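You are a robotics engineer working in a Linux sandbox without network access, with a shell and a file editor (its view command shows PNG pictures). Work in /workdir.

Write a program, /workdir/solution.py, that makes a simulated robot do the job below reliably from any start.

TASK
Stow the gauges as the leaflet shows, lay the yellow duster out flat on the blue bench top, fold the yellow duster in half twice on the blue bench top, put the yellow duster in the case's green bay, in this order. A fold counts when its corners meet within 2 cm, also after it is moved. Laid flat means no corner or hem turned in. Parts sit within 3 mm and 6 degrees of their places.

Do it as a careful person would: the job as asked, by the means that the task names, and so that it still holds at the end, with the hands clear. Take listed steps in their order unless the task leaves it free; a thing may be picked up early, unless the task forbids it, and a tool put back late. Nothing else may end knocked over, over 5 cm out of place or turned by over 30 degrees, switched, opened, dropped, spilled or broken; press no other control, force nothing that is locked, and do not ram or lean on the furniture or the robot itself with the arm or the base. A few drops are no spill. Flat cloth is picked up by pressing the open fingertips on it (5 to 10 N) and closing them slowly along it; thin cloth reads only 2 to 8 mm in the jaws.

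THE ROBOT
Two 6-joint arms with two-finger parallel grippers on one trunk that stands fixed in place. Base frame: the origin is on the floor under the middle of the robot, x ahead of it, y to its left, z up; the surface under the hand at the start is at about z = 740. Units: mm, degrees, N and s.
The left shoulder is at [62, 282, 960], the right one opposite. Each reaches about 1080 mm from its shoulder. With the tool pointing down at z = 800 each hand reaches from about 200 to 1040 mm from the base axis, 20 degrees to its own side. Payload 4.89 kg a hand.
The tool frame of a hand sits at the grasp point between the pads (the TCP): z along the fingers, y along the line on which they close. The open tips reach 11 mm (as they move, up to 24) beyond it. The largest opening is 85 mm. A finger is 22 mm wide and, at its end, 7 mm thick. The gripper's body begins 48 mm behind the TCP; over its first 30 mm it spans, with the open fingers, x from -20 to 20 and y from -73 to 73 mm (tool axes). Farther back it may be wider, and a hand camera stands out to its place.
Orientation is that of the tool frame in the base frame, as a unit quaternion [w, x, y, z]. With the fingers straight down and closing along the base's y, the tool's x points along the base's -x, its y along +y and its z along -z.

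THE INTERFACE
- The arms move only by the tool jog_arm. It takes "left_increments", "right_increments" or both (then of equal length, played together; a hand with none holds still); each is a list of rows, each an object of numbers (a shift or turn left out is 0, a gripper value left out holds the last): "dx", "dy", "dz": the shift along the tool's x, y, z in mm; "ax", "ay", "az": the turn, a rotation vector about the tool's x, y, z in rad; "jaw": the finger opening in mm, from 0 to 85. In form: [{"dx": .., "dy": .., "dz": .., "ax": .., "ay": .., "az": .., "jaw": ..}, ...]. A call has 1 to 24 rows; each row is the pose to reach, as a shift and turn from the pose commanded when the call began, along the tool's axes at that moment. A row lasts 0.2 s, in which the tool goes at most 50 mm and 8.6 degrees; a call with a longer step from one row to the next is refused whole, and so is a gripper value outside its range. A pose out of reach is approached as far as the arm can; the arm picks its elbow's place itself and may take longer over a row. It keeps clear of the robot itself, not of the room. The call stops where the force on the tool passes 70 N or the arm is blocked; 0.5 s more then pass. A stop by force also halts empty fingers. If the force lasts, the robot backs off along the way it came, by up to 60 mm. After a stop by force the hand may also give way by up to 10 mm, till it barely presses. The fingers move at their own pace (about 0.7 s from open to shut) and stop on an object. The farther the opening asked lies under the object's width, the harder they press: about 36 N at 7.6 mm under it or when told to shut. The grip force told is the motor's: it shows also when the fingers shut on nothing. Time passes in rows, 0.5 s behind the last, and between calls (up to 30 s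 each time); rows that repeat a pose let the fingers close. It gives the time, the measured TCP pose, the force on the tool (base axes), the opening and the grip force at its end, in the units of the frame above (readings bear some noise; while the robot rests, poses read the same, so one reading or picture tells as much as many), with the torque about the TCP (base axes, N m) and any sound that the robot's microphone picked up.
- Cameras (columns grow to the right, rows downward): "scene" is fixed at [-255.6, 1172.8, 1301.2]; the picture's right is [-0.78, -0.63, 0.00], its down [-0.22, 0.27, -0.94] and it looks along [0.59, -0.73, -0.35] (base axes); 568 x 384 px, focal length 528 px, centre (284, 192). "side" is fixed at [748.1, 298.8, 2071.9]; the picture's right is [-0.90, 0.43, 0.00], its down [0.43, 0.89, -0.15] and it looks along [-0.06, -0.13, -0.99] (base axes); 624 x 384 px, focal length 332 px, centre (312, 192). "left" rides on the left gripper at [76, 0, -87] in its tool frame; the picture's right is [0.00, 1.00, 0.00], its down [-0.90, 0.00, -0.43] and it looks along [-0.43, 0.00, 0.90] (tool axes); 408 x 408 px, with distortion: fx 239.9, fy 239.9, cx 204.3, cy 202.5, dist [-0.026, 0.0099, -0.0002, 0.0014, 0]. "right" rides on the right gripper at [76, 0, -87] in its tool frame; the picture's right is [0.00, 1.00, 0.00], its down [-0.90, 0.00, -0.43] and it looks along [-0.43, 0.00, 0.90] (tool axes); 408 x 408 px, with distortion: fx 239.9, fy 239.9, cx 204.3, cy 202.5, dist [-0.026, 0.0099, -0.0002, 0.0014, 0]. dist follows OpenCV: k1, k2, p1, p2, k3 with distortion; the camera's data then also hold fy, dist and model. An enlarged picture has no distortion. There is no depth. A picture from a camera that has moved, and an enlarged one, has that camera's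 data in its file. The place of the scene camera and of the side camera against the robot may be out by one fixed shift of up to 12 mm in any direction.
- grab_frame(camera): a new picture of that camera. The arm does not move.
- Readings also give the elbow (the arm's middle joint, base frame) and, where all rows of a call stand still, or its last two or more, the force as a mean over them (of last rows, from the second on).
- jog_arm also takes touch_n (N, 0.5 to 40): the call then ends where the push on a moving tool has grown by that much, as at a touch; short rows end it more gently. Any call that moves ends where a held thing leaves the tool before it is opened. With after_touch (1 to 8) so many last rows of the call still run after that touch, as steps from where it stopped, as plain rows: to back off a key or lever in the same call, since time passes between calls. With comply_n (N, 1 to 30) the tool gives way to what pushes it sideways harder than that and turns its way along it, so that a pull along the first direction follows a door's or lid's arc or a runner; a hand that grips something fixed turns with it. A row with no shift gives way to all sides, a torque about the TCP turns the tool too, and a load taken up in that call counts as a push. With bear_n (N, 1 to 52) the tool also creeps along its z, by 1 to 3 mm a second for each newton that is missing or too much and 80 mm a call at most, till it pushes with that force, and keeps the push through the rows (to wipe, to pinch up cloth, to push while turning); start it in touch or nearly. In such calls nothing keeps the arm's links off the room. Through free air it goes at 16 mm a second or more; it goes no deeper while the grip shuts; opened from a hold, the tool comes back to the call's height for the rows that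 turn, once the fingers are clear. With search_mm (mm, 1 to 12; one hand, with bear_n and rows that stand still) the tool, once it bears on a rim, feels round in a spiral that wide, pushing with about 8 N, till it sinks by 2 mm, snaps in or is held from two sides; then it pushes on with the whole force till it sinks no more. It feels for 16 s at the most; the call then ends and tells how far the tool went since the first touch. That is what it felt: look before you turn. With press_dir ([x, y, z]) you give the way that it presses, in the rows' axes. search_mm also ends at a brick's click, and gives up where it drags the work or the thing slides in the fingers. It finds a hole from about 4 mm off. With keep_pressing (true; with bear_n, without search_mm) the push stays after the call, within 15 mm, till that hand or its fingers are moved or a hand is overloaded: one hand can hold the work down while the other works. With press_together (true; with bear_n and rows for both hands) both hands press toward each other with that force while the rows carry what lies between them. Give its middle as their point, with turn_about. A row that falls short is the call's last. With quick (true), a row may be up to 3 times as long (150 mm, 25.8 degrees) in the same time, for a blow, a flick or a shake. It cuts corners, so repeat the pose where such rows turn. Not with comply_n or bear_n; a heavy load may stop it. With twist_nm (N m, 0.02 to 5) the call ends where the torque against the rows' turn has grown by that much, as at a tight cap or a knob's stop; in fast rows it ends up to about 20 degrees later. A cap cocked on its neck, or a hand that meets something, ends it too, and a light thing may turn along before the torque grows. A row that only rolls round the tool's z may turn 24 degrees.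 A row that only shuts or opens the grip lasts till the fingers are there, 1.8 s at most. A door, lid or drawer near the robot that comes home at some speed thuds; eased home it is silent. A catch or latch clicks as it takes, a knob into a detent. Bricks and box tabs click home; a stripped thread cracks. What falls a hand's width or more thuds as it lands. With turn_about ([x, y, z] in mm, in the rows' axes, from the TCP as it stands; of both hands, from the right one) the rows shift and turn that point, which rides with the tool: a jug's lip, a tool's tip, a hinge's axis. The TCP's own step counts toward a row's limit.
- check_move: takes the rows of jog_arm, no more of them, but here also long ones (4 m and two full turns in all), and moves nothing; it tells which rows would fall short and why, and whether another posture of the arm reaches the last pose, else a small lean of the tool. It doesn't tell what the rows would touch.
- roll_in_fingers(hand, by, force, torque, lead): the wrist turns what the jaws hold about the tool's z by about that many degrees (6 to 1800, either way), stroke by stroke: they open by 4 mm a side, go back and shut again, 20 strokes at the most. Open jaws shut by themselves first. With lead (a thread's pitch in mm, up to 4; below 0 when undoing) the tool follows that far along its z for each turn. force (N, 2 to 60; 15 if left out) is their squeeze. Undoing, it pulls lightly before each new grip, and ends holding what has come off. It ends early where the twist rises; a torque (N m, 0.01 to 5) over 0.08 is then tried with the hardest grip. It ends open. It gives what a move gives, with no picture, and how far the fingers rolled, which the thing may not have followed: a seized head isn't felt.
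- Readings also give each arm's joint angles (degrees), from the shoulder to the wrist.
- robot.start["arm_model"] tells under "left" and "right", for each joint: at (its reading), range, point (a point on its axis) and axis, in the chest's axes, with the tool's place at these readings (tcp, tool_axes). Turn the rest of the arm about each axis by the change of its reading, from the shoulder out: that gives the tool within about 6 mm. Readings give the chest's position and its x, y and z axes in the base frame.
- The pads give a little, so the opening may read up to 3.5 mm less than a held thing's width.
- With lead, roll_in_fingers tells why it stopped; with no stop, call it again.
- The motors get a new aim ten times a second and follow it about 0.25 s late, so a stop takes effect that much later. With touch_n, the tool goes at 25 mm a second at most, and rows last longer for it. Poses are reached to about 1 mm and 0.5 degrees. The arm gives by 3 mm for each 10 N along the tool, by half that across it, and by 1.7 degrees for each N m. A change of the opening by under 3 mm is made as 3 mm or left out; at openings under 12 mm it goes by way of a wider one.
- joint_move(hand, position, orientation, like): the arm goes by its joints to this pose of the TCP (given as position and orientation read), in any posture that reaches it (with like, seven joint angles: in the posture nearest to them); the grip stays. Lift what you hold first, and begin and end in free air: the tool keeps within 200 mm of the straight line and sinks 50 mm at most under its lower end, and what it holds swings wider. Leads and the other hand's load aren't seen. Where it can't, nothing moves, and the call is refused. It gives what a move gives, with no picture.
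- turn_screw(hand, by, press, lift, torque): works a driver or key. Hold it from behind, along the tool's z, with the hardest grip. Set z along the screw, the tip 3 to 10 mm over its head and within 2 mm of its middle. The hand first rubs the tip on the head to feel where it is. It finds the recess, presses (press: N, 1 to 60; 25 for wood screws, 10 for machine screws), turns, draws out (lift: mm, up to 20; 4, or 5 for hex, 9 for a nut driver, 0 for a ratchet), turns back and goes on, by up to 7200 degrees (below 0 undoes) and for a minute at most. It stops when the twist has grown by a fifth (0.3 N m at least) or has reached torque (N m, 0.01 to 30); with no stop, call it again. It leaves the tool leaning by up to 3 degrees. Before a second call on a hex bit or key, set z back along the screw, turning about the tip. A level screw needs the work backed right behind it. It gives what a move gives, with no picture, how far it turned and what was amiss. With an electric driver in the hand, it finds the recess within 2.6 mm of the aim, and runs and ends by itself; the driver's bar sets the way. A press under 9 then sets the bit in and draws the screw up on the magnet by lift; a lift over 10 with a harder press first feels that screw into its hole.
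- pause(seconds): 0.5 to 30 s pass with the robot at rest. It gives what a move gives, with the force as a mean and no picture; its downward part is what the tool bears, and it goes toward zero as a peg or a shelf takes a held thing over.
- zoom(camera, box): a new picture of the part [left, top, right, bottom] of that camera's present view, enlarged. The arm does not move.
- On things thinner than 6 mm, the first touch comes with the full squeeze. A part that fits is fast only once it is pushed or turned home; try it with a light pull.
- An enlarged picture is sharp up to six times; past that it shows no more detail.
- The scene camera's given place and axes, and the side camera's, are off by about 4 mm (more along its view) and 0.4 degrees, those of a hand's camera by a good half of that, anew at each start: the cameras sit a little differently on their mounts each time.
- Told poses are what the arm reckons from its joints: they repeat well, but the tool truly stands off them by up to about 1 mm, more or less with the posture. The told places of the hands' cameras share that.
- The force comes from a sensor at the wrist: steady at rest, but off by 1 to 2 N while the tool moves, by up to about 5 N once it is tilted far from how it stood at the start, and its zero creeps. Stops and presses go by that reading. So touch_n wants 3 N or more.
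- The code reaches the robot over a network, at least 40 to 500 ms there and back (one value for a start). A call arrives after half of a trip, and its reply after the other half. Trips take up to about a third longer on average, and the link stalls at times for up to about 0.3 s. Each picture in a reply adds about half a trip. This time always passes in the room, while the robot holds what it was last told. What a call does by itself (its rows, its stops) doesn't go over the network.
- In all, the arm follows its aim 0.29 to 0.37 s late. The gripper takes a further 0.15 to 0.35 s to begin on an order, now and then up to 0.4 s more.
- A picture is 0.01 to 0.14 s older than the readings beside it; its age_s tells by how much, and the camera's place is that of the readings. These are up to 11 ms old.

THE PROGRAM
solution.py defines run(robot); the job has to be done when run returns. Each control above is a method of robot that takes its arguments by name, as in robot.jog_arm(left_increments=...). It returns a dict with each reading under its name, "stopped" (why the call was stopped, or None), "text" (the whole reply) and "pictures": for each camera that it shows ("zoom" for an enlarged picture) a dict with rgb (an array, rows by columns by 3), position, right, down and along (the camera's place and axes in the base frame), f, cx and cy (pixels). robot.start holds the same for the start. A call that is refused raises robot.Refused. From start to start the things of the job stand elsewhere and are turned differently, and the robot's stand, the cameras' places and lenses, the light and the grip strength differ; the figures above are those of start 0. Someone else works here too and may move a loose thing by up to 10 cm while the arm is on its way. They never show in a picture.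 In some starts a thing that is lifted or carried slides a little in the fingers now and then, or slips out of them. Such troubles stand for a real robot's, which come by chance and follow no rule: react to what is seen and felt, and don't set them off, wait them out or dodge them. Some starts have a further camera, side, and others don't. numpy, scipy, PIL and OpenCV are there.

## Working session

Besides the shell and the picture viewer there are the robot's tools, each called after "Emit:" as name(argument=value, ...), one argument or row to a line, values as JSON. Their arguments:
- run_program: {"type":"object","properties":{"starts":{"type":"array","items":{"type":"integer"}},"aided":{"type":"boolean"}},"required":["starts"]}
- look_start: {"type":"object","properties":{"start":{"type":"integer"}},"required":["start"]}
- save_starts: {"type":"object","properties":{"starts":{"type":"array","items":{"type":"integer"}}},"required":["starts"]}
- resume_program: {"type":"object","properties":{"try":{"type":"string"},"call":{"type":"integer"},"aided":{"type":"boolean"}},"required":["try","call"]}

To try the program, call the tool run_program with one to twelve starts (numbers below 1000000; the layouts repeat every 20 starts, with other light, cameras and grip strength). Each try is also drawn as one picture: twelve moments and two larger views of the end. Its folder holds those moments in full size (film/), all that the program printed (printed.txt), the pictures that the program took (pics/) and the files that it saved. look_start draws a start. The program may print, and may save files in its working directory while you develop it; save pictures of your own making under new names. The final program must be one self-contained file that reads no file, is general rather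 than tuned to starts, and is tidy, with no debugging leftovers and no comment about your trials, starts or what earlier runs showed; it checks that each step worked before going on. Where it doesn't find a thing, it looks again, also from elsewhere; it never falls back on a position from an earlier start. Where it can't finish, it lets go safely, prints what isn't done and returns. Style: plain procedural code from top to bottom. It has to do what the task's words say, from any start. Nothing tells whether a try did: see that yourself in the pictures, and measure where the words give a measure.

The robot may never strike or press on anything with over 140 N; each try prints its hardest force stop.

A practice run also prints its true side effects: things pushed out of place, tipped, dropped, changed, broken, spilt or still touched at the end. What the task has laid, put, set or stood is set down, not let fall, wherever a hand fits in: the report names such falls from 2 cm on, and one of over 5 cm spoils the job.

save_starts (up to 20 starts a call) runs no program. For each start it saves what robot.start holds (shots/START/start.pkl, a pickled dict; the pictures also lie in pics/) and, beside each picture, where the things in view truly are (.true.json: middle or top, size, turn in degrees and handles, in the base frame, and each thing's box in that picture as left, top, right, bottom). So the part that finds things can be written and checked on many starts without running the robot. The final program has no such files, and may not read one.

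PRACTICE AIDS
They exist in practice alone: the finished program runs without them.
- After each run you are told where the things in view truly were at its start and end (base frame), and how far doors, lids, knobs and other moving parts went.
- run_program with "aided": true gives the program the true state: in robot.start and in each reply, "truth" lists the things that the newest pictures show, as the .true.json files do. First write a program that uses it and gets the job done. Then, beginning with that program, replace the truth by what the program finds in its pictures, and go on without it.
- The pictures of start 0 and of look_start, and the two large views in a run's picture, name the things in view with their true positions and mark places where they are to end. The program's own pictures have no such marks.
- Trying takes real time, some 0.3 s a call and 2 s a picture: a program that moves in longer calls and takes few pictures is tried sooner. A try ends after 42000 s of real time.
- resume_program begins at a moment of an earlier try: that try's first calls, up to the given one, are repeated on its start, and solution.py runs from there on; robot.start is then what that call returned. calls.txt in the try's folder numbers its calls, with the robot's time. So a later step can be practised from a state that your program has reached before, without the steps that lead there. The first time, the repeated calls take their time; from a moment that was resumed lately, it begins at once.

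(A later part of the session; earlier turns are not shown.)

View /workdir/v/a.png

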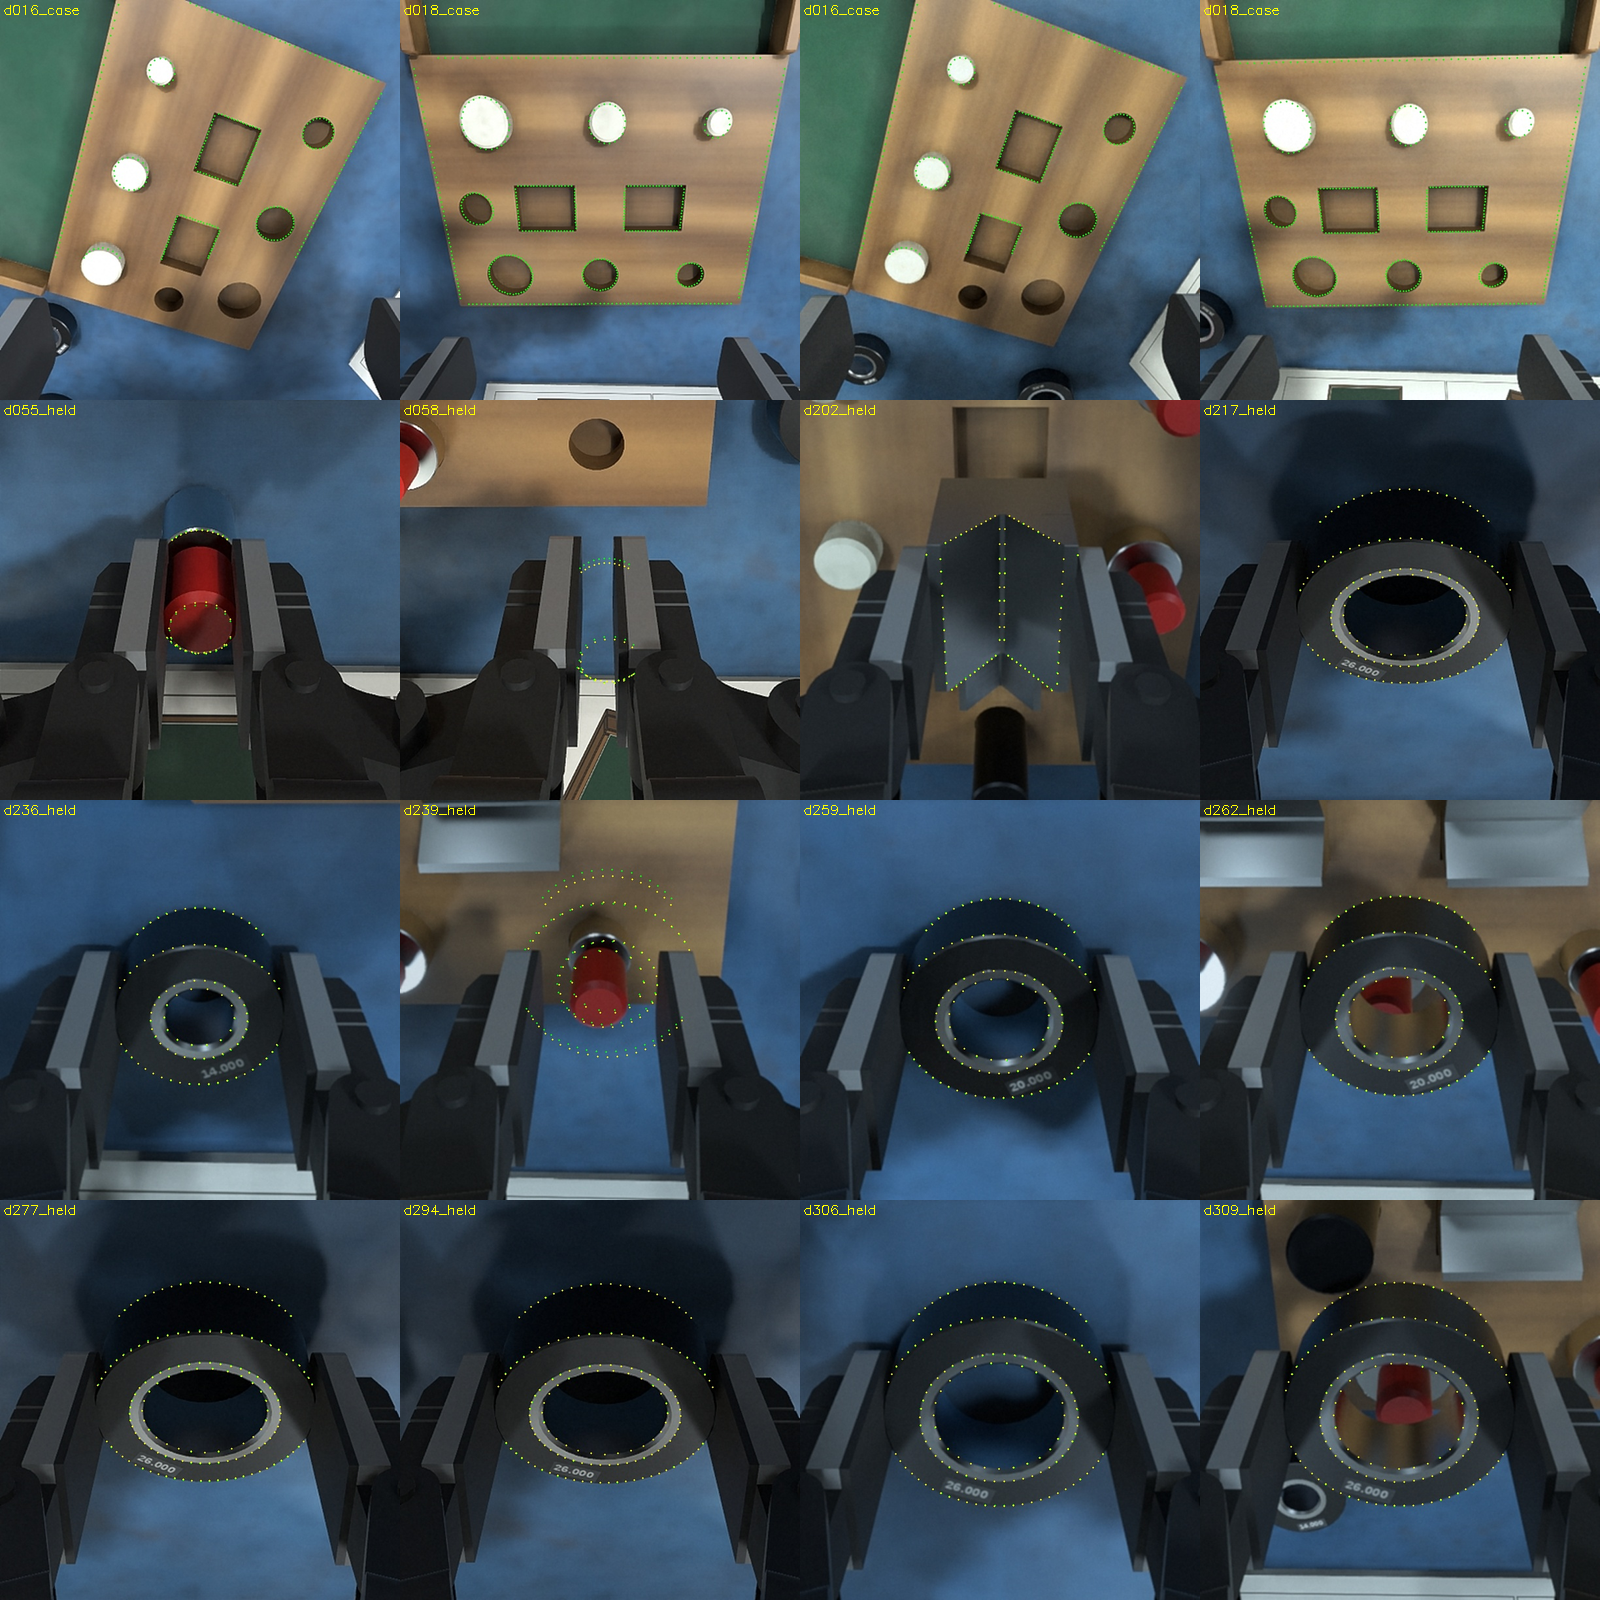

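```bash
cd /workdir; ls; ls dev src; wc -l src/* dev/*; cat src/10_base.py
```

```text
dev
pics
runs
shots
solution.py
src
start0
v
dev:
build.sh
collect.py
dbg.py
lib0.py
mont.py
r_g.py
sheet.py
t1.py
t2.py
t3.py
t4.py
t5.py
t6.py
util.py

src:
10_base.py
20_fit.py
30_things.py
40_survey.py
50_gauges.py
  203 src/10_base.py
  110 src/20_fit.py
   83 src/30_things.py
  209 src/40_survey.py
  326 src/50_gauges.py
    2 dev/build.sh
   31 dev/collect.py
   29 dev/dbg.py
   32 dev/lib0.py
   23 dev/mont.py
    5 dev/r_g.py
   17 dev/sheet.py
   15 dev/t1.py
   11 dev/t2.py
   47 dev/t3.py
   35 dev/t4.py
   22 dev/t5.py
   25 dev/t6.py
   23 dev/util.py
 1248 total
"""Stows the gauges in their case, spreads and folds the duster, and lays it in the case's bay."""
from types import SimpleNamespace

import cv2
import numpy as np
from scipy import ndimage
from scipy.optimize import least_squares
from scipy.spatial.transform import Rotation

BENCH = 740.0
HANDS = ("left", "right")
ARM_BASE = {"left": np.array([60.0, 420.0]), "right": np.array([60.0, -420.0])}
CAMERA_AT = np.array([76.0, 0.0, -87.0])
CAMERA_AXES = np.array([[0.0, 1.0, 0.0], [-0.9035, 0.0, -0.4286], [-0.4286, 0.0, 0.9035]])
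UP = np.array([0.0, 0.0, 1.0])


class Stuck(Exception):
    """A step of the job cannot be finished."""


# ---------------------------------------------------------------- geometry

def spin(axis, degrees):
    return Rotation.from_rotvec(np.radians(degrees) * np.asarray(axis, float)).as_matrix()


def downward(yaw=0.0, pitch=0.0, roll=0.0):
    """Tool axes with the fingers down; positive pitch swings the tips toward the camera's side."""
    return spin(UP, yaw) @ spin([0, 1, 0], pitch) @ spin([1, 0, 0], roll) @ np.diag([-1.0, 1.0, -1.0])


def heading(degrees):
    return np.array([np.cos(np.radians(degrees)), np.sin(np.radians(degrees))])


def bearing(vector):
    return float(np.degrees(np.arctan2(vector[1], vector[0])))


def wrap(degrees, period=360.0):
    return (degrees + period / 2) % period - period / 2


def at_height(xy, z):
    return np.array([xy[0], xy[1], z], float)


def length(vector):
    return float(np.linalg.norm(vector))


def unit(vector):
    return np.asarray(vector, float) / max(length(vector), 1e-9)


def tip_reach(opening):
    """How far the fingertips stand beyond the TCP at this opening."""
    return np.sqrt(57.0 ** 2 - (opening / 2 - 6.0) ** 2) - 32.8


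# ---------------------------------------------------------------- moving

def position(rig, hand):
    return np.array(rig.reading[hand + "_position"], float)


def axes(rig, hand):
    w, x, y, z = rig.reading[hand + "_orientation"]
    return Rotation.from_quat([x, y, z, w]).as_matrix()


def opening(rig, hand):
    return rig.reading[hand + "_grip_width"]


def jog(rig, poses, **options):
    """Plays up to 24 poses (place, axes, jaw or None) a hand; tells why the call stopped, if it did."""
    arguments = {}
    for hand, series in poses.items():
        origin, frame = position(rig, hand), axes(rig, hand)
        rows = []
        for place, turn, jaw in series:
            values = np.r_[frame.T @ (place - origin), Rotation.from_matrix(frame.T @ turn).as_rotvec()]
            row = dict(zip(("dx", "dy", "dz", "ax", "ay", "az"), map(float, values)))
            if jaw is not None:
                row["jaw"] = float(np.clip(jaw, 0, 85))
            rows.append(row)
        arguments[hand + "_increments"] = rows
    rig.reading = rig.robot.jog_arm(**arguments, **options)
    return rig.reading["stopped"]


def follow(rig, routes, step=42.0, **options):
    """Leads the hands together through equally many waypoints (place, axes, jaw or None)."""
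    poses = {hand: [] for hand in routes}
    last = {hand: (position(rig, hand), axes(rig, hand)) for hand in routes}
    for waypoints in zip(*routes.values()):
        legs = {hand: (place - last[hand][0], Rotation.from_matrix(last[hand][1].T @ turn).as_rotvec())
                for hand, (place, turn, _) in zip(routes, waypoints)}
        count = max(int(np.ceil(max(length(shift) / step, np.degrees(length(twist)) / 7.5, 1)))
                    for shift, twist in legs.values())
        for hand, (place, turn, jaw) in zip(routes, waypoints):
            shift, twist = legs[hand]
            for share in np.arange(1, count + 1) / count:
                poses[hand].append((last[hand][0] + share * shift,
                                    last[hand][1] @ Rotation.from_rotvec(share * twist).as_matrix(), jaw))
            last[hand] = (place, turn)
    total = len(next(iter(poses.values())))
    for first in range(0, total, 24):
        stopped = jog(rig, {hand: series[first:first + 24] for hand, series in poses.items()}, **options)
        if stopped:
            return stopped
    return None


def move(rig, hand, place, turn=None, jaw=None, step=42.0, **options):
    turn = axes(rig, hand) if turn is None else turn
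    return follow(rig, {hand: [(np.asarray(place, float), turn, jaw)]}, step, **options)


def set_jaws(rig, hands, jaw):
    return jog(rig, {hand: [(position(rig, hand), axes(rig, hand), jaw)] for hand in hands})


def settle(rig, hand, place, turn):
    """Brings the hand to the pose as closely as it will go."""
    for _ in range(3):
        twist = np.degrees(Rotation.from_matrix(axes(rig, hand).T @ turn).magnitude())
        note("   settle", position(rig, hand) - place, twist)
        if length(position(rig, hand) - place) < 0.4 and twist < 0.3:
            break
        jog(rig, {hand: [(place, turn, None)] * 2})


def lift(rig, hands, z):
    """Takes those of the hands that are lower straight up to z."""
    routes = {hand: [(at_height(position(rig, hand), z), axes(rig, hand), None)]
              for hand in hands if position(rig, hand)[2] < z - 8}
    if routes:
        follow(rig, routes)


def other(hand):
    return HANDS[hand == "left"]


def park(rig, hand):
    """Takes a hand up and back to its own side."""
    place = np.array([470.0, 1.1 * ARM_BASE[hand][1], 1040.0])
    if length(position(rig, hand) - place) > 15:
        above = at_height(position(rig, hand), max(position(rig, hand)[2], 960.0))
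        follow(rig, {hand: [(above, axes(rig, hand), None), (place, downward(), None)]})


def stretch(hand, place, turn):
    """How far the arm has to reach for the pose, as a share of its length."""
    wrist = place - 242.0 * turn[:, 2]
    radial = np.sqrt(max(length(wrist[:2] - ARM_BASE[hand]) ** 2 - 133.0 ** 2, 0.0))
    return float(np.hypot(radial - 100.0, wrist[2] - 960.0) / 817.0)


# ---------------------------------------------------------------- pictures

def corrected(picture, fix):
    """The picture with its camera shifted and turned by fix, given in the camera's own axes."""
    frame = np.array([picture["right"], picture["down"], picture["along"]], float).T
    right, down, along = (frame @ Rotation.from_rotvec(np.radians(fix[3:])).as_matrix()).T
    return dict(picture, position=np.asarray(picture["position"]) + frame @ fix[:3],
                right=right, down=down, along=along)


def project(picture, points):
    rays = np.asarray(points, float) - picture["position"]
    depth = np.maximum(rays @ picture["along"], 1.0)
    x, y = rays @ picture["right"] / depth, rays @ picture["down"] / depth
    if picture.get("dist") is not None:
        k1, k2, p1, p2, k3 = picture["dist"]
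        r2 = np.minimum(x * x + y * y, 3.0)
        scale = 1 + k1 * r2 + k2 * r2 ** 2 + k3 * r2 ** 3
        x, y = (x * scale + 2 * p1 * x * y + p2 * (r2 + 2 * x * x),
                y * scale + p1 * (r2 + 2 * y * y) + 2 * p2 * x * y)
    return np.stack([picture["cx"] + picture["f"] * x, picture["cy"] + picture.get("fy", picture["f"]) * y], -1) - 0.5


def take_frame(rig, hand):
    return corrected(rig.robot.grab_frame(camera=hand)["pictures"][hand], rig.camera_fix[hand])


def take_closeup(rig, hand, point, radius):
    """An enlarged picture of what lies within radius of the point."""
    lens = rig.robot.start["pictures"][hand]
    size = lens["rgb"].shape[0]
    x, y, depth = CAMERA_AXES @ (axes(rig, hand).T @ (point - position(rig, hand)) - CAMERA_AT)
    half = int(np.clip(lens["f"] * radius / depth, size / 12, size / 2))
    u = int(np.clip(lens["cx"] + lens["f"] * x / depth, half, size - half))
    v = int(np.clip(lens["cy"] + lens["f"] * y / depth, half, size - half))
    reply = rig.robot.zoom(camera=hand, box=[u - half, v - half, u + half, v + half])
    _p = reply["pictures"]["zoom"]; _R = np.array([_p["right"], _p["down"], _p["along"]]).T @ CAMERA_AXES
    note("   mount", hand, _p["position"] - position(rig, hand) - _R @ CAMERA_AT, "yaw", bearing(-_R[:, 0]), position(rig, hand), np.degrees(Rotation.from_matrix(axes(rig, hand).T @ _R).as_rotvec()))
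    return corrected(reply["pictures"]["zoom"], rig.camera_fix[hand])
```

```bash
cd /workdir && cat src/20_fit.py src/30_things.py src/40_survey.py
```

```text
# ---------------------------------------------------------------- fitting edge models
# An outline is an array of rows [x, y, z, tangent x, y, z] in the frame of its thing.

def arc(radius, z, centre=(0.0, 0.0), middle=0.0, half=180.0, spacing=2.0):
    count = max(int(np.radians(2 * half) * radius / spacing), 3)
    angles = np.radians(middle + half * (2 * (np.arange(count) + 0.5) / count - 1))
    cos, sin = np.cos(angles), np.sin(angles)
    return np.stack([centre[0] + radius * cos, centre[1] + radius * sin, z + 0 * cos, -sin, cos, 0 * cos], 1)


def line(start, end, spacing=2.0):
    start, end = np.array(start, float), np.array(end, float)
    count = max(int(length(end - start) / spacing), 2)
    shares = (np.arange(count)[:, None] + 1) / (count + 1)
    return np.hstack([start + shares * (end - start), np.tile(unit(end - start), (count, 1))])


def flanks(radius, low, high, view):
    """The two straight sides of an upright cylinder as seen from the bearing view."""
    return np.vstack([line(at_height(radius * heading(view + side), low),
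                           at_height(radius * heading(view + side), high), 3.0) for side in (-88, 88)])


def placed(outline, pose):
    """The outline in the base frame, for a pose (x, y, yaw) on the bench."""
    turn = spin(UP, pose[2])
    return np.hstack([outline[:, :3] @ turn.T + at_height(pose, BENCH), outline[:, 3:] @ turn.T])


def pixels_and_normals(picture, outline):
    pixels = project(picture, outline[:, :3])
    run = project(picture, outline[:, :3] + 0.1 * outline[:, 3:]) - pixels
    return pixels, np.stack([-run[:, 1], run[:, 0]], 1) / np.maximum(np.hypot(*run.T), 1e-9)[:, None]


def pixels_per_mm(picture, point):
    return picture["f"] / ((point - picture["position"]) @ picture["along"])


def gradients(picture, blur):
    tone = cv2.GaussianBlur(np.log(picture["rgb"].astype(np.float32) + 25.0), (0, 0), blur)
    return cv2.Scharr(tone, cv2.CV_32F, 1, 0) / 32, cv2.Scharr(tone, cv2.CV_32F, 0, 1) / 32


def edge_field(picture, blur=1.1):
    """For each pixel, the doubled direction of the edge there; its size goes to one on a clear edge."""
    gx, gy = gradients(picture, blur)
    xx, yy, xy = (gx * gx).sum(2), (gy * gy).sum(2), (gx * gy).sum(2)
    floor = max(6.0 * float(np.median(xx + yy)), (0.035 / blur) ** 2)
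    return np.stack([xx - yy, 2 * xy], 2) / (xx + yy + floor)[..., None]


def match(picture, field, outline, shifts=np.zeros((1, 3))):
    """How well the outline lies on edges, from -1 to 1, for each of the shifts."""
    _, normals = pixels_and_normals(picture, outline)
    doubled = np.stack([normals[:, 0] ** 2 - normals[:, 1] ** 2, 2 * normals[:, 0] * normals[:, 1]], 1)
    pixels = project(picture, outline[None, :, :3] + shifts[:, None])
    found = cv2.remap(field, pixels.astype(np.float32), None, cv2.INTER_LINEAR)
    return (found * doubled).sum(2).mean(1)


def search(picture, field, outline_of, centre, span, spacing, yaws):
    """The best (score, pose) on a grid round the centre; outline_of(pose) gives the outline."""
    steps = np.arange(-span, span + 1e-6, spacing)
    shifts = np.stack(np.meshgrid(steps, steps, 0.0), -1).reshape(-1, 3)
    best = (-1.0, None)
    for yaw in yaws:
        scores = match(picture, field, outline_of(np.r_[centre[:2], yaw]), shifts)
        if scores.max() > best[0]:
            best = (float(scores.max()), np.r_[centre[:2] + shifts[scores.argmax(), :2], yaw])
    return best


def nearest_edges(picture, slopes, outline, reach):
    """For each point of the outline: the edge pixel across it within reach, the normal, and a weight."""
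    pixels, normals = pixels_and_normals(picture, outline)
    offsets = np.linspace(-reach, reach, 21)
    probes = (pixels[:, None] + offsets[None, :, None] * normals[:, None]).astype(np.float32)
    gx, gy = (cv2.remap(slope, probes, None, cv2.INTER_CUBIC) for slope in slopes)
    strength = np.linalg.norm(gx * normals[:, None, :1] + gy * normals[:, None, 1:], axis=2)
    inner = strength[:, 1:-1]
    peaks = inner * (inner > strength[:, :-2]) * (inner >= strength[:, 2:])
    rows, best = np.arange(len(pixels)), (peaks * np.exp(-(offsets[1:-1] / reach) ** 2)).argmax(1)
    before, top, after = (strength[rows, best + k] for k in (0, 1, 2))
    between = np.clip(0.5 * (before - after) / np.minimum(before - 2 * top + after, -1e-6), -0.5, 0.5)
    across = offsets[best + 1] + between * (offsets[1] - offsets[0])
    return pixels + across[:, None] * normals, normals, np.clip((peaks[rows, best] - 0.01) / 0.05, 0, 1)


def refine(pictures, views_of, values, reaches=(4.0, 2.5, 1.5), stiffness=0.02):
    """Adjusts values till the (picture, outline) pairs of views_of(values) lie on their edges.

    Gives the values and the share of the outline that then lies within a pixel of an edge."""
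    values = start = np.array(values, float)
    slopes = [gradients(picture, 0.8) for picture in pictures]
    for reach in reaches:
        targets = [nearest_edges(picture, slope, outline, reach)
                   for (picture, outline), slope in zip(views_of(values), slopes)]

        def misses(trial):
            return np.concatenate([((project(picture, outline[:, :3]) - edges) * normals).sum(1)
                                   for (picture, outline), (edges, normals, _) in zip(views_of(trial), targets)])

        weights = np.concatenate([weight for _, _, weight in targets])
        values = values + least_squares(
            lambda change: np.r_[misses(values + change) * weights, stiffness * (values + change - start)],
            np.zeros(len(values)), loss="cauchy", f_scale=reach / 4, max_nfev=15).x
    return values, float(np.mean((np.abs(misses(values)) < 1.0) * (weights > 0.1)))


# ---------------------------------------------------------------- the things of the job
# The case's frame: origin on the bench under its middle, x toward the pockets, y to the left.

DECK = 22.0
CASE_HALF = np.array([170.0, 100.0])
BAY_MIDDLE = np.array([-71.5, 0.0])
BAY_FLOOR = 10.0


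def gauge(shape, radius, height, grip, tips, seats, foot):
    """grip: width in the jaws; tips: their height on it; foot: height of its underside when stowed."""
    return SimpleNamespace(shape=shape, radius=radius, height=height, grip=grip, tips=tips, seats=seats, foot=foot)


GAUGES = {
    "small plug": gauge("plug", 8.8, 44.0, 15.0, 25.0, [(147.0, 62.0)], 10.0),
    "middle plug": gauge("plug", 11.8, 44.0, 15.0, 25.0, [(147.0, 0.0)], 10.0),
    "large plug": gauge("plug", 14.8, 44.0, 15.0, 25.0, [(147.0, -62.0)], 10.0),
    "cylinder square": gauge("cylinder", 9.8, 46.0, 19.6, 22.0, [(101.0, -78.0)], 10.0),
    "vee block": gauge("vee", 22.8, 30.0, 28.0, 15.0, [(101.0, -34.0), (101.0, 34.0)], 10.0),
    "small ring": gauge("ring", 17.0, 16.0, 34.0, 3.5, [(52.0, 64.0)], DECK),
    "middle ring": gauge("ring", 20.0, 16.0, 40.0, 3.5, [(52.0, 4.0)], DECK),
    "large ring": gauge("ring", 23.0, 16.0, 46.0, 3.5, [(52.0, -62.0)], DECK),
}
LEAFLET_STEPS = (("plug",), ("cylinder", "vee"), ("ring",))


def gauge_outline(name, view):
    """The edges of a standing gauge that show from the bearing view, in its own frame."""
    kind = GAUGES[name]
    radius = kind.radius
    if kind.shape == "ring":
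        return np.vstack([arc(radius, 15.3), arc(radius - 7.45, 16.0), arc(radius - 10.0, 15.0, spacing=3.0),
                          arc(radius, 0.3, middle=view, half=55.0)])
    if kind.shape == "plug":
        return np.vstack([arc(6.0, 44.0), arc(7.5, 42.0, middle=view + 180, half=85.0, spacing=1.2),
                          flanks(7.5, 27.0, 42.0, view),
                          arc(radius, 21.2, middle=view, half=120.0 if radius > 10 else 95.0, spacing=1.2)])
    if kind.shape == "cylinder":
        return np.vstack([arc(radius, 45.0, middle=view + 180, half=88.0, spacing=1.0),
                          arc(9.4, 45.7, middle=view, half=80.0), flanks(radius, 4.0, 44.0, view),
                          arc(radius, 0.6, middle=view, half=70.0)])
    edges = []
    for side in (1, -1):
        edges += [line((-18, 14 * side, 30), (18, 14 * side, 30)),
                  line((-18, 11.45 * side, 30), (18, 11.45 * side, 30), 3.0),
                  line((-18, 0.5 * side, 17.4), (18, 0.5 * side, 17.4), 4.0)]
        edges += [line((18 * end, 0.5 * side, 17.4), (18 * end, 11.45 * side, 30), 1.5) for end in (1, -1)]
    return np.vstack(edges)


def standing_outline(picture, name, pose, foot=0.0):
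    view = bearing(picture["position"][:2] - pose[:2]) - pose[2]
    return placed(gauge_outline(name, view) + [0, 0, foot, 0, 0, 0], pose)


def case_outline(filled=()):
    """The deck's edges and those of its seats that are still empty."""
    edges = [line((170, -98, DECK), (170, 98, DECK), 3.0), line((20, -90, DECK), (20, 90, DECK), 4.0)]
    edges += [line((22, side, DECK), (168, side, DECK), 3.0) for side in (-100, 100)]
    for kind in GAUGES.values():
        for seat in kind.seats:
            if seat in filled:
                continue
            if kind.shape == "vee":
                corners = [(seat[0] + 14.4 * a, seat[1] + 18.4 * b, DECK) for a, b in ((1, 1), (1, -1), (-1, -1), (-1, 1))]
                edges += [line(corners[k - 1], corners[k]) for k in range(4)]
            elif kind.shape == "ring":
                edges.append(arc(kind.radius - 10.2, 33.5, seat, spacing=3.0))
            else:
                edges.append(arc(kind.radius + 0.2, DECK, seat))
    return np.vstack(edges)


def on_case(rig, point):
    """A point of the case's frame in the base frame, seen from above."""
    return rig.case[:2] + spin(UP, rig.case[2])[:2, :2] @ np.asarray(point, float)


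def case_corners(rig, margin=0.0):
    return np.array([on_case(rig, (CASE_HALF + margin) * signs) for signs in ((1, 1), (1, -1), (-1, -1), (-1, 1))])


# ---------------------------------------------------------------- views from above

def make_grid(low, high, cell):
    """A raster over the bench; its rows run along x, its columns along y."""
    xs, ys = (np.arange(a, b, cell) for a, b in zip(low, high))
    return SimpleNamespace(low=np.array(low, float), cell=cell, xy=np.stack(np.meshgrid(xs, ys, indexing="ij"), -1))


def cell_of(grid, xy):
    return (np.asarray(xy, float) - grid.low) / grid.cell


def read_grid(grid, values, xy):
    cells = np.round(cell_of(grid, xy)).astype(int)
    return values[np.clip(cells[..., 0], 0, values.shape[0] - 1), np.clip(cells[..., 1], 0, values.shape[1] - 1)]


def polygon_mask(grid, corners):
    mask = np.zeros(grid.xy.shape[:2], np.uint8)
    cv2.fillConvexPoly(mask, cv2.convexHull(np.round(cell_of(grid, corners)[:, ::-1]).astype(np.int32)), 1)
    return mask > 0


def distance_to(grid, mask):
    return np.minimum(cv2.distanceTransform((~mask).astype(np.uint8), cv2.DIST_L2, 5), 1e4) * grid.cell


def largest(mask):
    labels, count = ndimage.label(mask)
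    return labels == 1 + np.bincount(labels[mask] - 1).argmax() if count else mask


def fit_rectangle(points):
    """Middle, sides and the bearing of the first side of the smallest rectangle round the points."""
    middle, sides, angle = cv2.minAreaRect(points.astype(np.float32))
    return np.array(middle), np.array(sides), angle


def from_above(picture, grid, z):
    """The picture laid on the plane at height z, and where that is not hidden by the open hand."""
    points = np.dstack([grid.xy, np.full(grid.xy.shape[:2], z)])
    pixels = project(picture, points).astype(np.float32)
    rays = points - picture["position"]
    depth = np.maximum(rays @ picture["along"], 1.0)
    x, y = rays @ picture["right"] / depth, rays @ picture["down"] / depth
    seen = (pixels.min(2) > 1) & (pixels[..., 0] < picture["rgb"].shape[1] - 2) \
        & (pixels[..., 1] < picture["rgb"].shape[0] - 2) & (np.hypot(x, y) < 1.3) \
        & ((y < 0.11) | ((np.abs(x) < 0.28) & (y < 0.6)))
    return cv2.remap(picture["rgb"], pixels, None, cv2.INTER_LINEAR), seen


def tints(image):
    """How much bluer than red, and how much greener than red, each pixel is."""
    red, green, blue = np.moveaxis(np.log(cv2.GaussianBlur(image, (0, 0), 0.7).astype(np.float32) + 12.0), 2, 0)
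    return blue - red, green - red


def is_yellow(image):
    blueness, greenness = tints(image)
    return (greenness - blueness > 0.55) & (greenness > -0.3) & (blueness < -0.5)


def is_green(image):
    blueness, greenness = tints(image)
    return (greenness > 0.2) & (greenness - blueness > 0.05)


def is_blue(image, seen):
    blueness, greenness = tints(image)
    bluish = seen & (blueness > 0.1) & (blueness - greenness > 0.02) & (greenness > 0.03)
    if not bluish.any():
        return bluish
    return bluish & (blueness > 0.33 * np.median(blueness[bluish])) \
        & (image[..., 2] > 0.3 * np.median(image[..., 2][bluish]))


def map_bench(rig, pictures):
    """Notes where the bench top is, where it is bare, and where the leaflet stands on it."""
    grid = rig.grid
    blue, sightings, yellow = (np.zeros(grid.xy.shape[:2]) for _ in range(3))
    for picture in pictures:
        image, seen = from_above(picture, grid, BENCH)
        blue += is_blue(image, seen)
        yellow += is_yellow(image) & seen
        sightings += seen
    bare = largest(ndimage.binary_opening(blue > 0.4 * np.maximum(sightings, 1), iterations=10))
    if bare.sum() * grid.cell ** 2 < 2e5:
        return False
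    rig.bench = polygon_mask(grid, grid.xy[bare & ~ndimage.binary_erosion(bare)])
    rig.duster_area = ndimage.binary_opening(yellow > 0.4 * np.maximum(sightings, 1), iterations=3)
    rig.covered = rig.bench & ~ndimage.binary_opening(blue > 0, iterations=2) & (yellow == 0) & (sightings > 0)
    return True


def spot_case(rig, pictures):
    """The case's rough pose (x, y, yaw), from its green bay and the wood round it, or None."""
    grid = rig.grid
    green, wood, sightings = (np.zeros(grid.xy.shape[:2]) for _ in range(3))
    for picture in pictures:
        image, seen = from_above(picture, grid, BENCH + DECK)
        blueness, _ = tints(image)
        green += is_green(image) & seen
        wood += (blueness < -0.2) & ~is_yellow(image) & seen
        sightings += seen
    bay = largest(ndimage.binary_opening((green > 0.5 * sightings) & rig.bench, iterations=6))
    if bay.sum() * grid.cell ** 2 < 15000:
        return None
    middle, _, angle = fit_rectangle(grid.xy[bay])
    probes = np.stack(np.meshgrid(np.arange(110.0, 220.0, 10.0), np.arange(-80.0, 81.0, 10.0)), -1).reshape(-1, 2)
    yaw = max((angle + 90.0 * k for k in range(4)), key=lambda turn: read_grid(
        grid, wood > 0.5 * sightings, middle + probes @ spin(UP, turn)[:2, :2].T).mean())
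    return np.r_[middle - BAY_MIDDLE[0] * heading(yaw), wrap(yaw)]


def spot_gauges(rig, picture, grid):
    """Small things on the bench that are less blue than their surroundings."""
    z = BENCH + 25.0
    image, seen = from_above(picture, grid, z)
    eye = picture["position"]
    box = np.array([at_height(corner, top) for corner in case_corners(rig, 3.0) for top in (BENCH, BENCH + 31)])
    case = polygon_mask(grid, eye[:2] + (box[:, :2] - eye[:2]) * ((eye[2] - z) / (eye[2] - box[:, 2:])))
    beneath = eye[:2] + (grid.xy - eye[:2]) * (eye[2] - BENCH) / (eye[2] - z)
    duster = distance_to(grid, distance_to(grid, ndimage.binary_opening(is_yellow(image), iterations=3)) > 30) > 24
    usable = seen & ~case & ~duster & read_grid(rig.grid, rig.open_bench, beneath)
    if not usable.any():
        return []
    blueness, greenness = tints(image)
    filled = np.where(usable, blueness, np.median(blueness[usable]))
    usual = cv2.medianBlur(np.clip(filled * 160, 0, 255).astype(np.uint8), int(45 / grid.cell) * 2 + 1) / 160.0
    odd = usable & (blueness < 0.55 * usual - 0.03)
    odd = ndimage.binary_fill_holes(ndimage.binary_closing(odd, iterations=int(round(3 / grid.cell))))
    labels, count = ndimage.label(ndimage.binary_opening(odd, iterations=int(round(3 / grid.cell))))
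    border = distance_to(grid, ~seen) < 3 * grid.cell
    spots = []
    for label in range(1, count + 1):
        blob = labels == label
        area = blob.sum() * grid.cell ** 2
        if 110 < area < 4500 and np.ptp(grid.xy[blob], axis=0).max() < 95 and not (blob & border).any():
            red = blob & (greenness < -0.6)
            is_red = red.sum() * grid.cell ** 2 > 70
            middle = grid.xy[red if is_red else blob].mean(0)
            height = BENCH + (38.0 if is_red else 16.0 if area > 800 else 30.0)
            middle = eye[:2] + (middle - eye[:2]) * (eye[2] - height) / (eye[2] - z)
            spots.append(SimpleNamespace(xy=middle, red=is_red, name=None, yaw=0.0, misses=0,
                                         slant=length(middle - eye[:2]) / (eye[2] - z)))
    return spots


def merge_spots(spots):
    """One spot for each thing: the one seen most nearly from above."""
    kept = []
    for spot in sorted(spots, key=lambda spot: spot.slant):
        twins = [other for other in kept if length(spot.xy - other.xy) < 27]
        if twins:
            twins[0].red |= spot.red
        else:
            kept.append(spot)
    return kept


def read_survey(rig, pictures):
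    """Finds the bench, the case, the leaflet and the loose things in the pictures; tells whether it did."""
    if not map_bench(rig, pictures):
        return False
    rig.case = spot_case(rig, pictures)
    if rig.case is None:
        return False
    beside_case = rig.covered & ~polygon_mask(rig.grid, case_corners(rig, 15.0))
    rig.leaflet = largest(ndimage.binary_opening(beside_case, iterations=16))
    if rig.leaflet.any():
        rig.leaflet = polygon_mask(rig.grid, rig.grid.xy[beside_case & (distance_to(rig.grid, rig.leaflet) < 12)])
    rig.leaflet_gap = distance_to(rig.grid, rig.leaflet) - distance_to(rig.grid, ~rig.leaflet)
    rig.open_bench = (distance_to(rig.grid, ~rig.bench) > 6) & (rig.leaflet_gap > 4)
    grid = make_grid((280.0, -680.0), (1100.0, 680.0), 1.5)
    rig.loose = merge_spots([spot for picture in pictures for spot in spot_gauges(rig, picture, grid)])
    return True


def survey(rig, shift=0.0):
    """Looks the bench over with both hands' cameras; shift moves the points of view."""
    lift(rig, HANDS, 1040.0)
    pictures = []
    for x, pitch, sides in ((470, 10, (450, -130)), (745, -3, (450, -130)), (745, -3, (130, -430)), (470, 10, (130, -430))):
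        turn = downward(0.0, pitch)
        follow(rig, {hand: [(np.array([x - abs(shift) / 2, y + shift, 1160.0]) - turn @ CAMERA_AT, turn, 85.0)]
                     for hand, y in zip(HANDS, sides)})
        pictures += [take_frame(rig, hand) for hand in HANDS]
    return read_survey(rig, pictures)


def identify(picture, spot):
    """Fits the gauges' outlines round the spot; gives the name and pose of the one that fits, or None."""
    field = edge_field(picture, 1.3)
    best = (0.0, None, None)
    for name, kind in GAUGES.items():
        if (kind.shape == "plug") != spot.red:
            continue
        turns = kind.shape == "vee"
        _, pose = search(picture, field, lambda pose: standing_outline(picture, name, pose), spot.xy, 14.0,
                         1.0 if turns else 0.5, np.arange(0.0, 180.0, 4.0) if turns else [0.0])
        outline = gauge_outline(name, bearing(picture["position"][:2] - pose[:2]) - pose[2])
        pose, _ = refine([picture], lambda x: [(picture, placed(outline, x * [1, 1, turns]))], pose, (3.0, 1.5))
        score = match(picture, field, placed(outline, pose))[0]
        if score > best[0]:
            best = (score, name, pose)
    note("identify", spot.xy, best)
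    return best[1:] if best[0] > 0.62 else None
```

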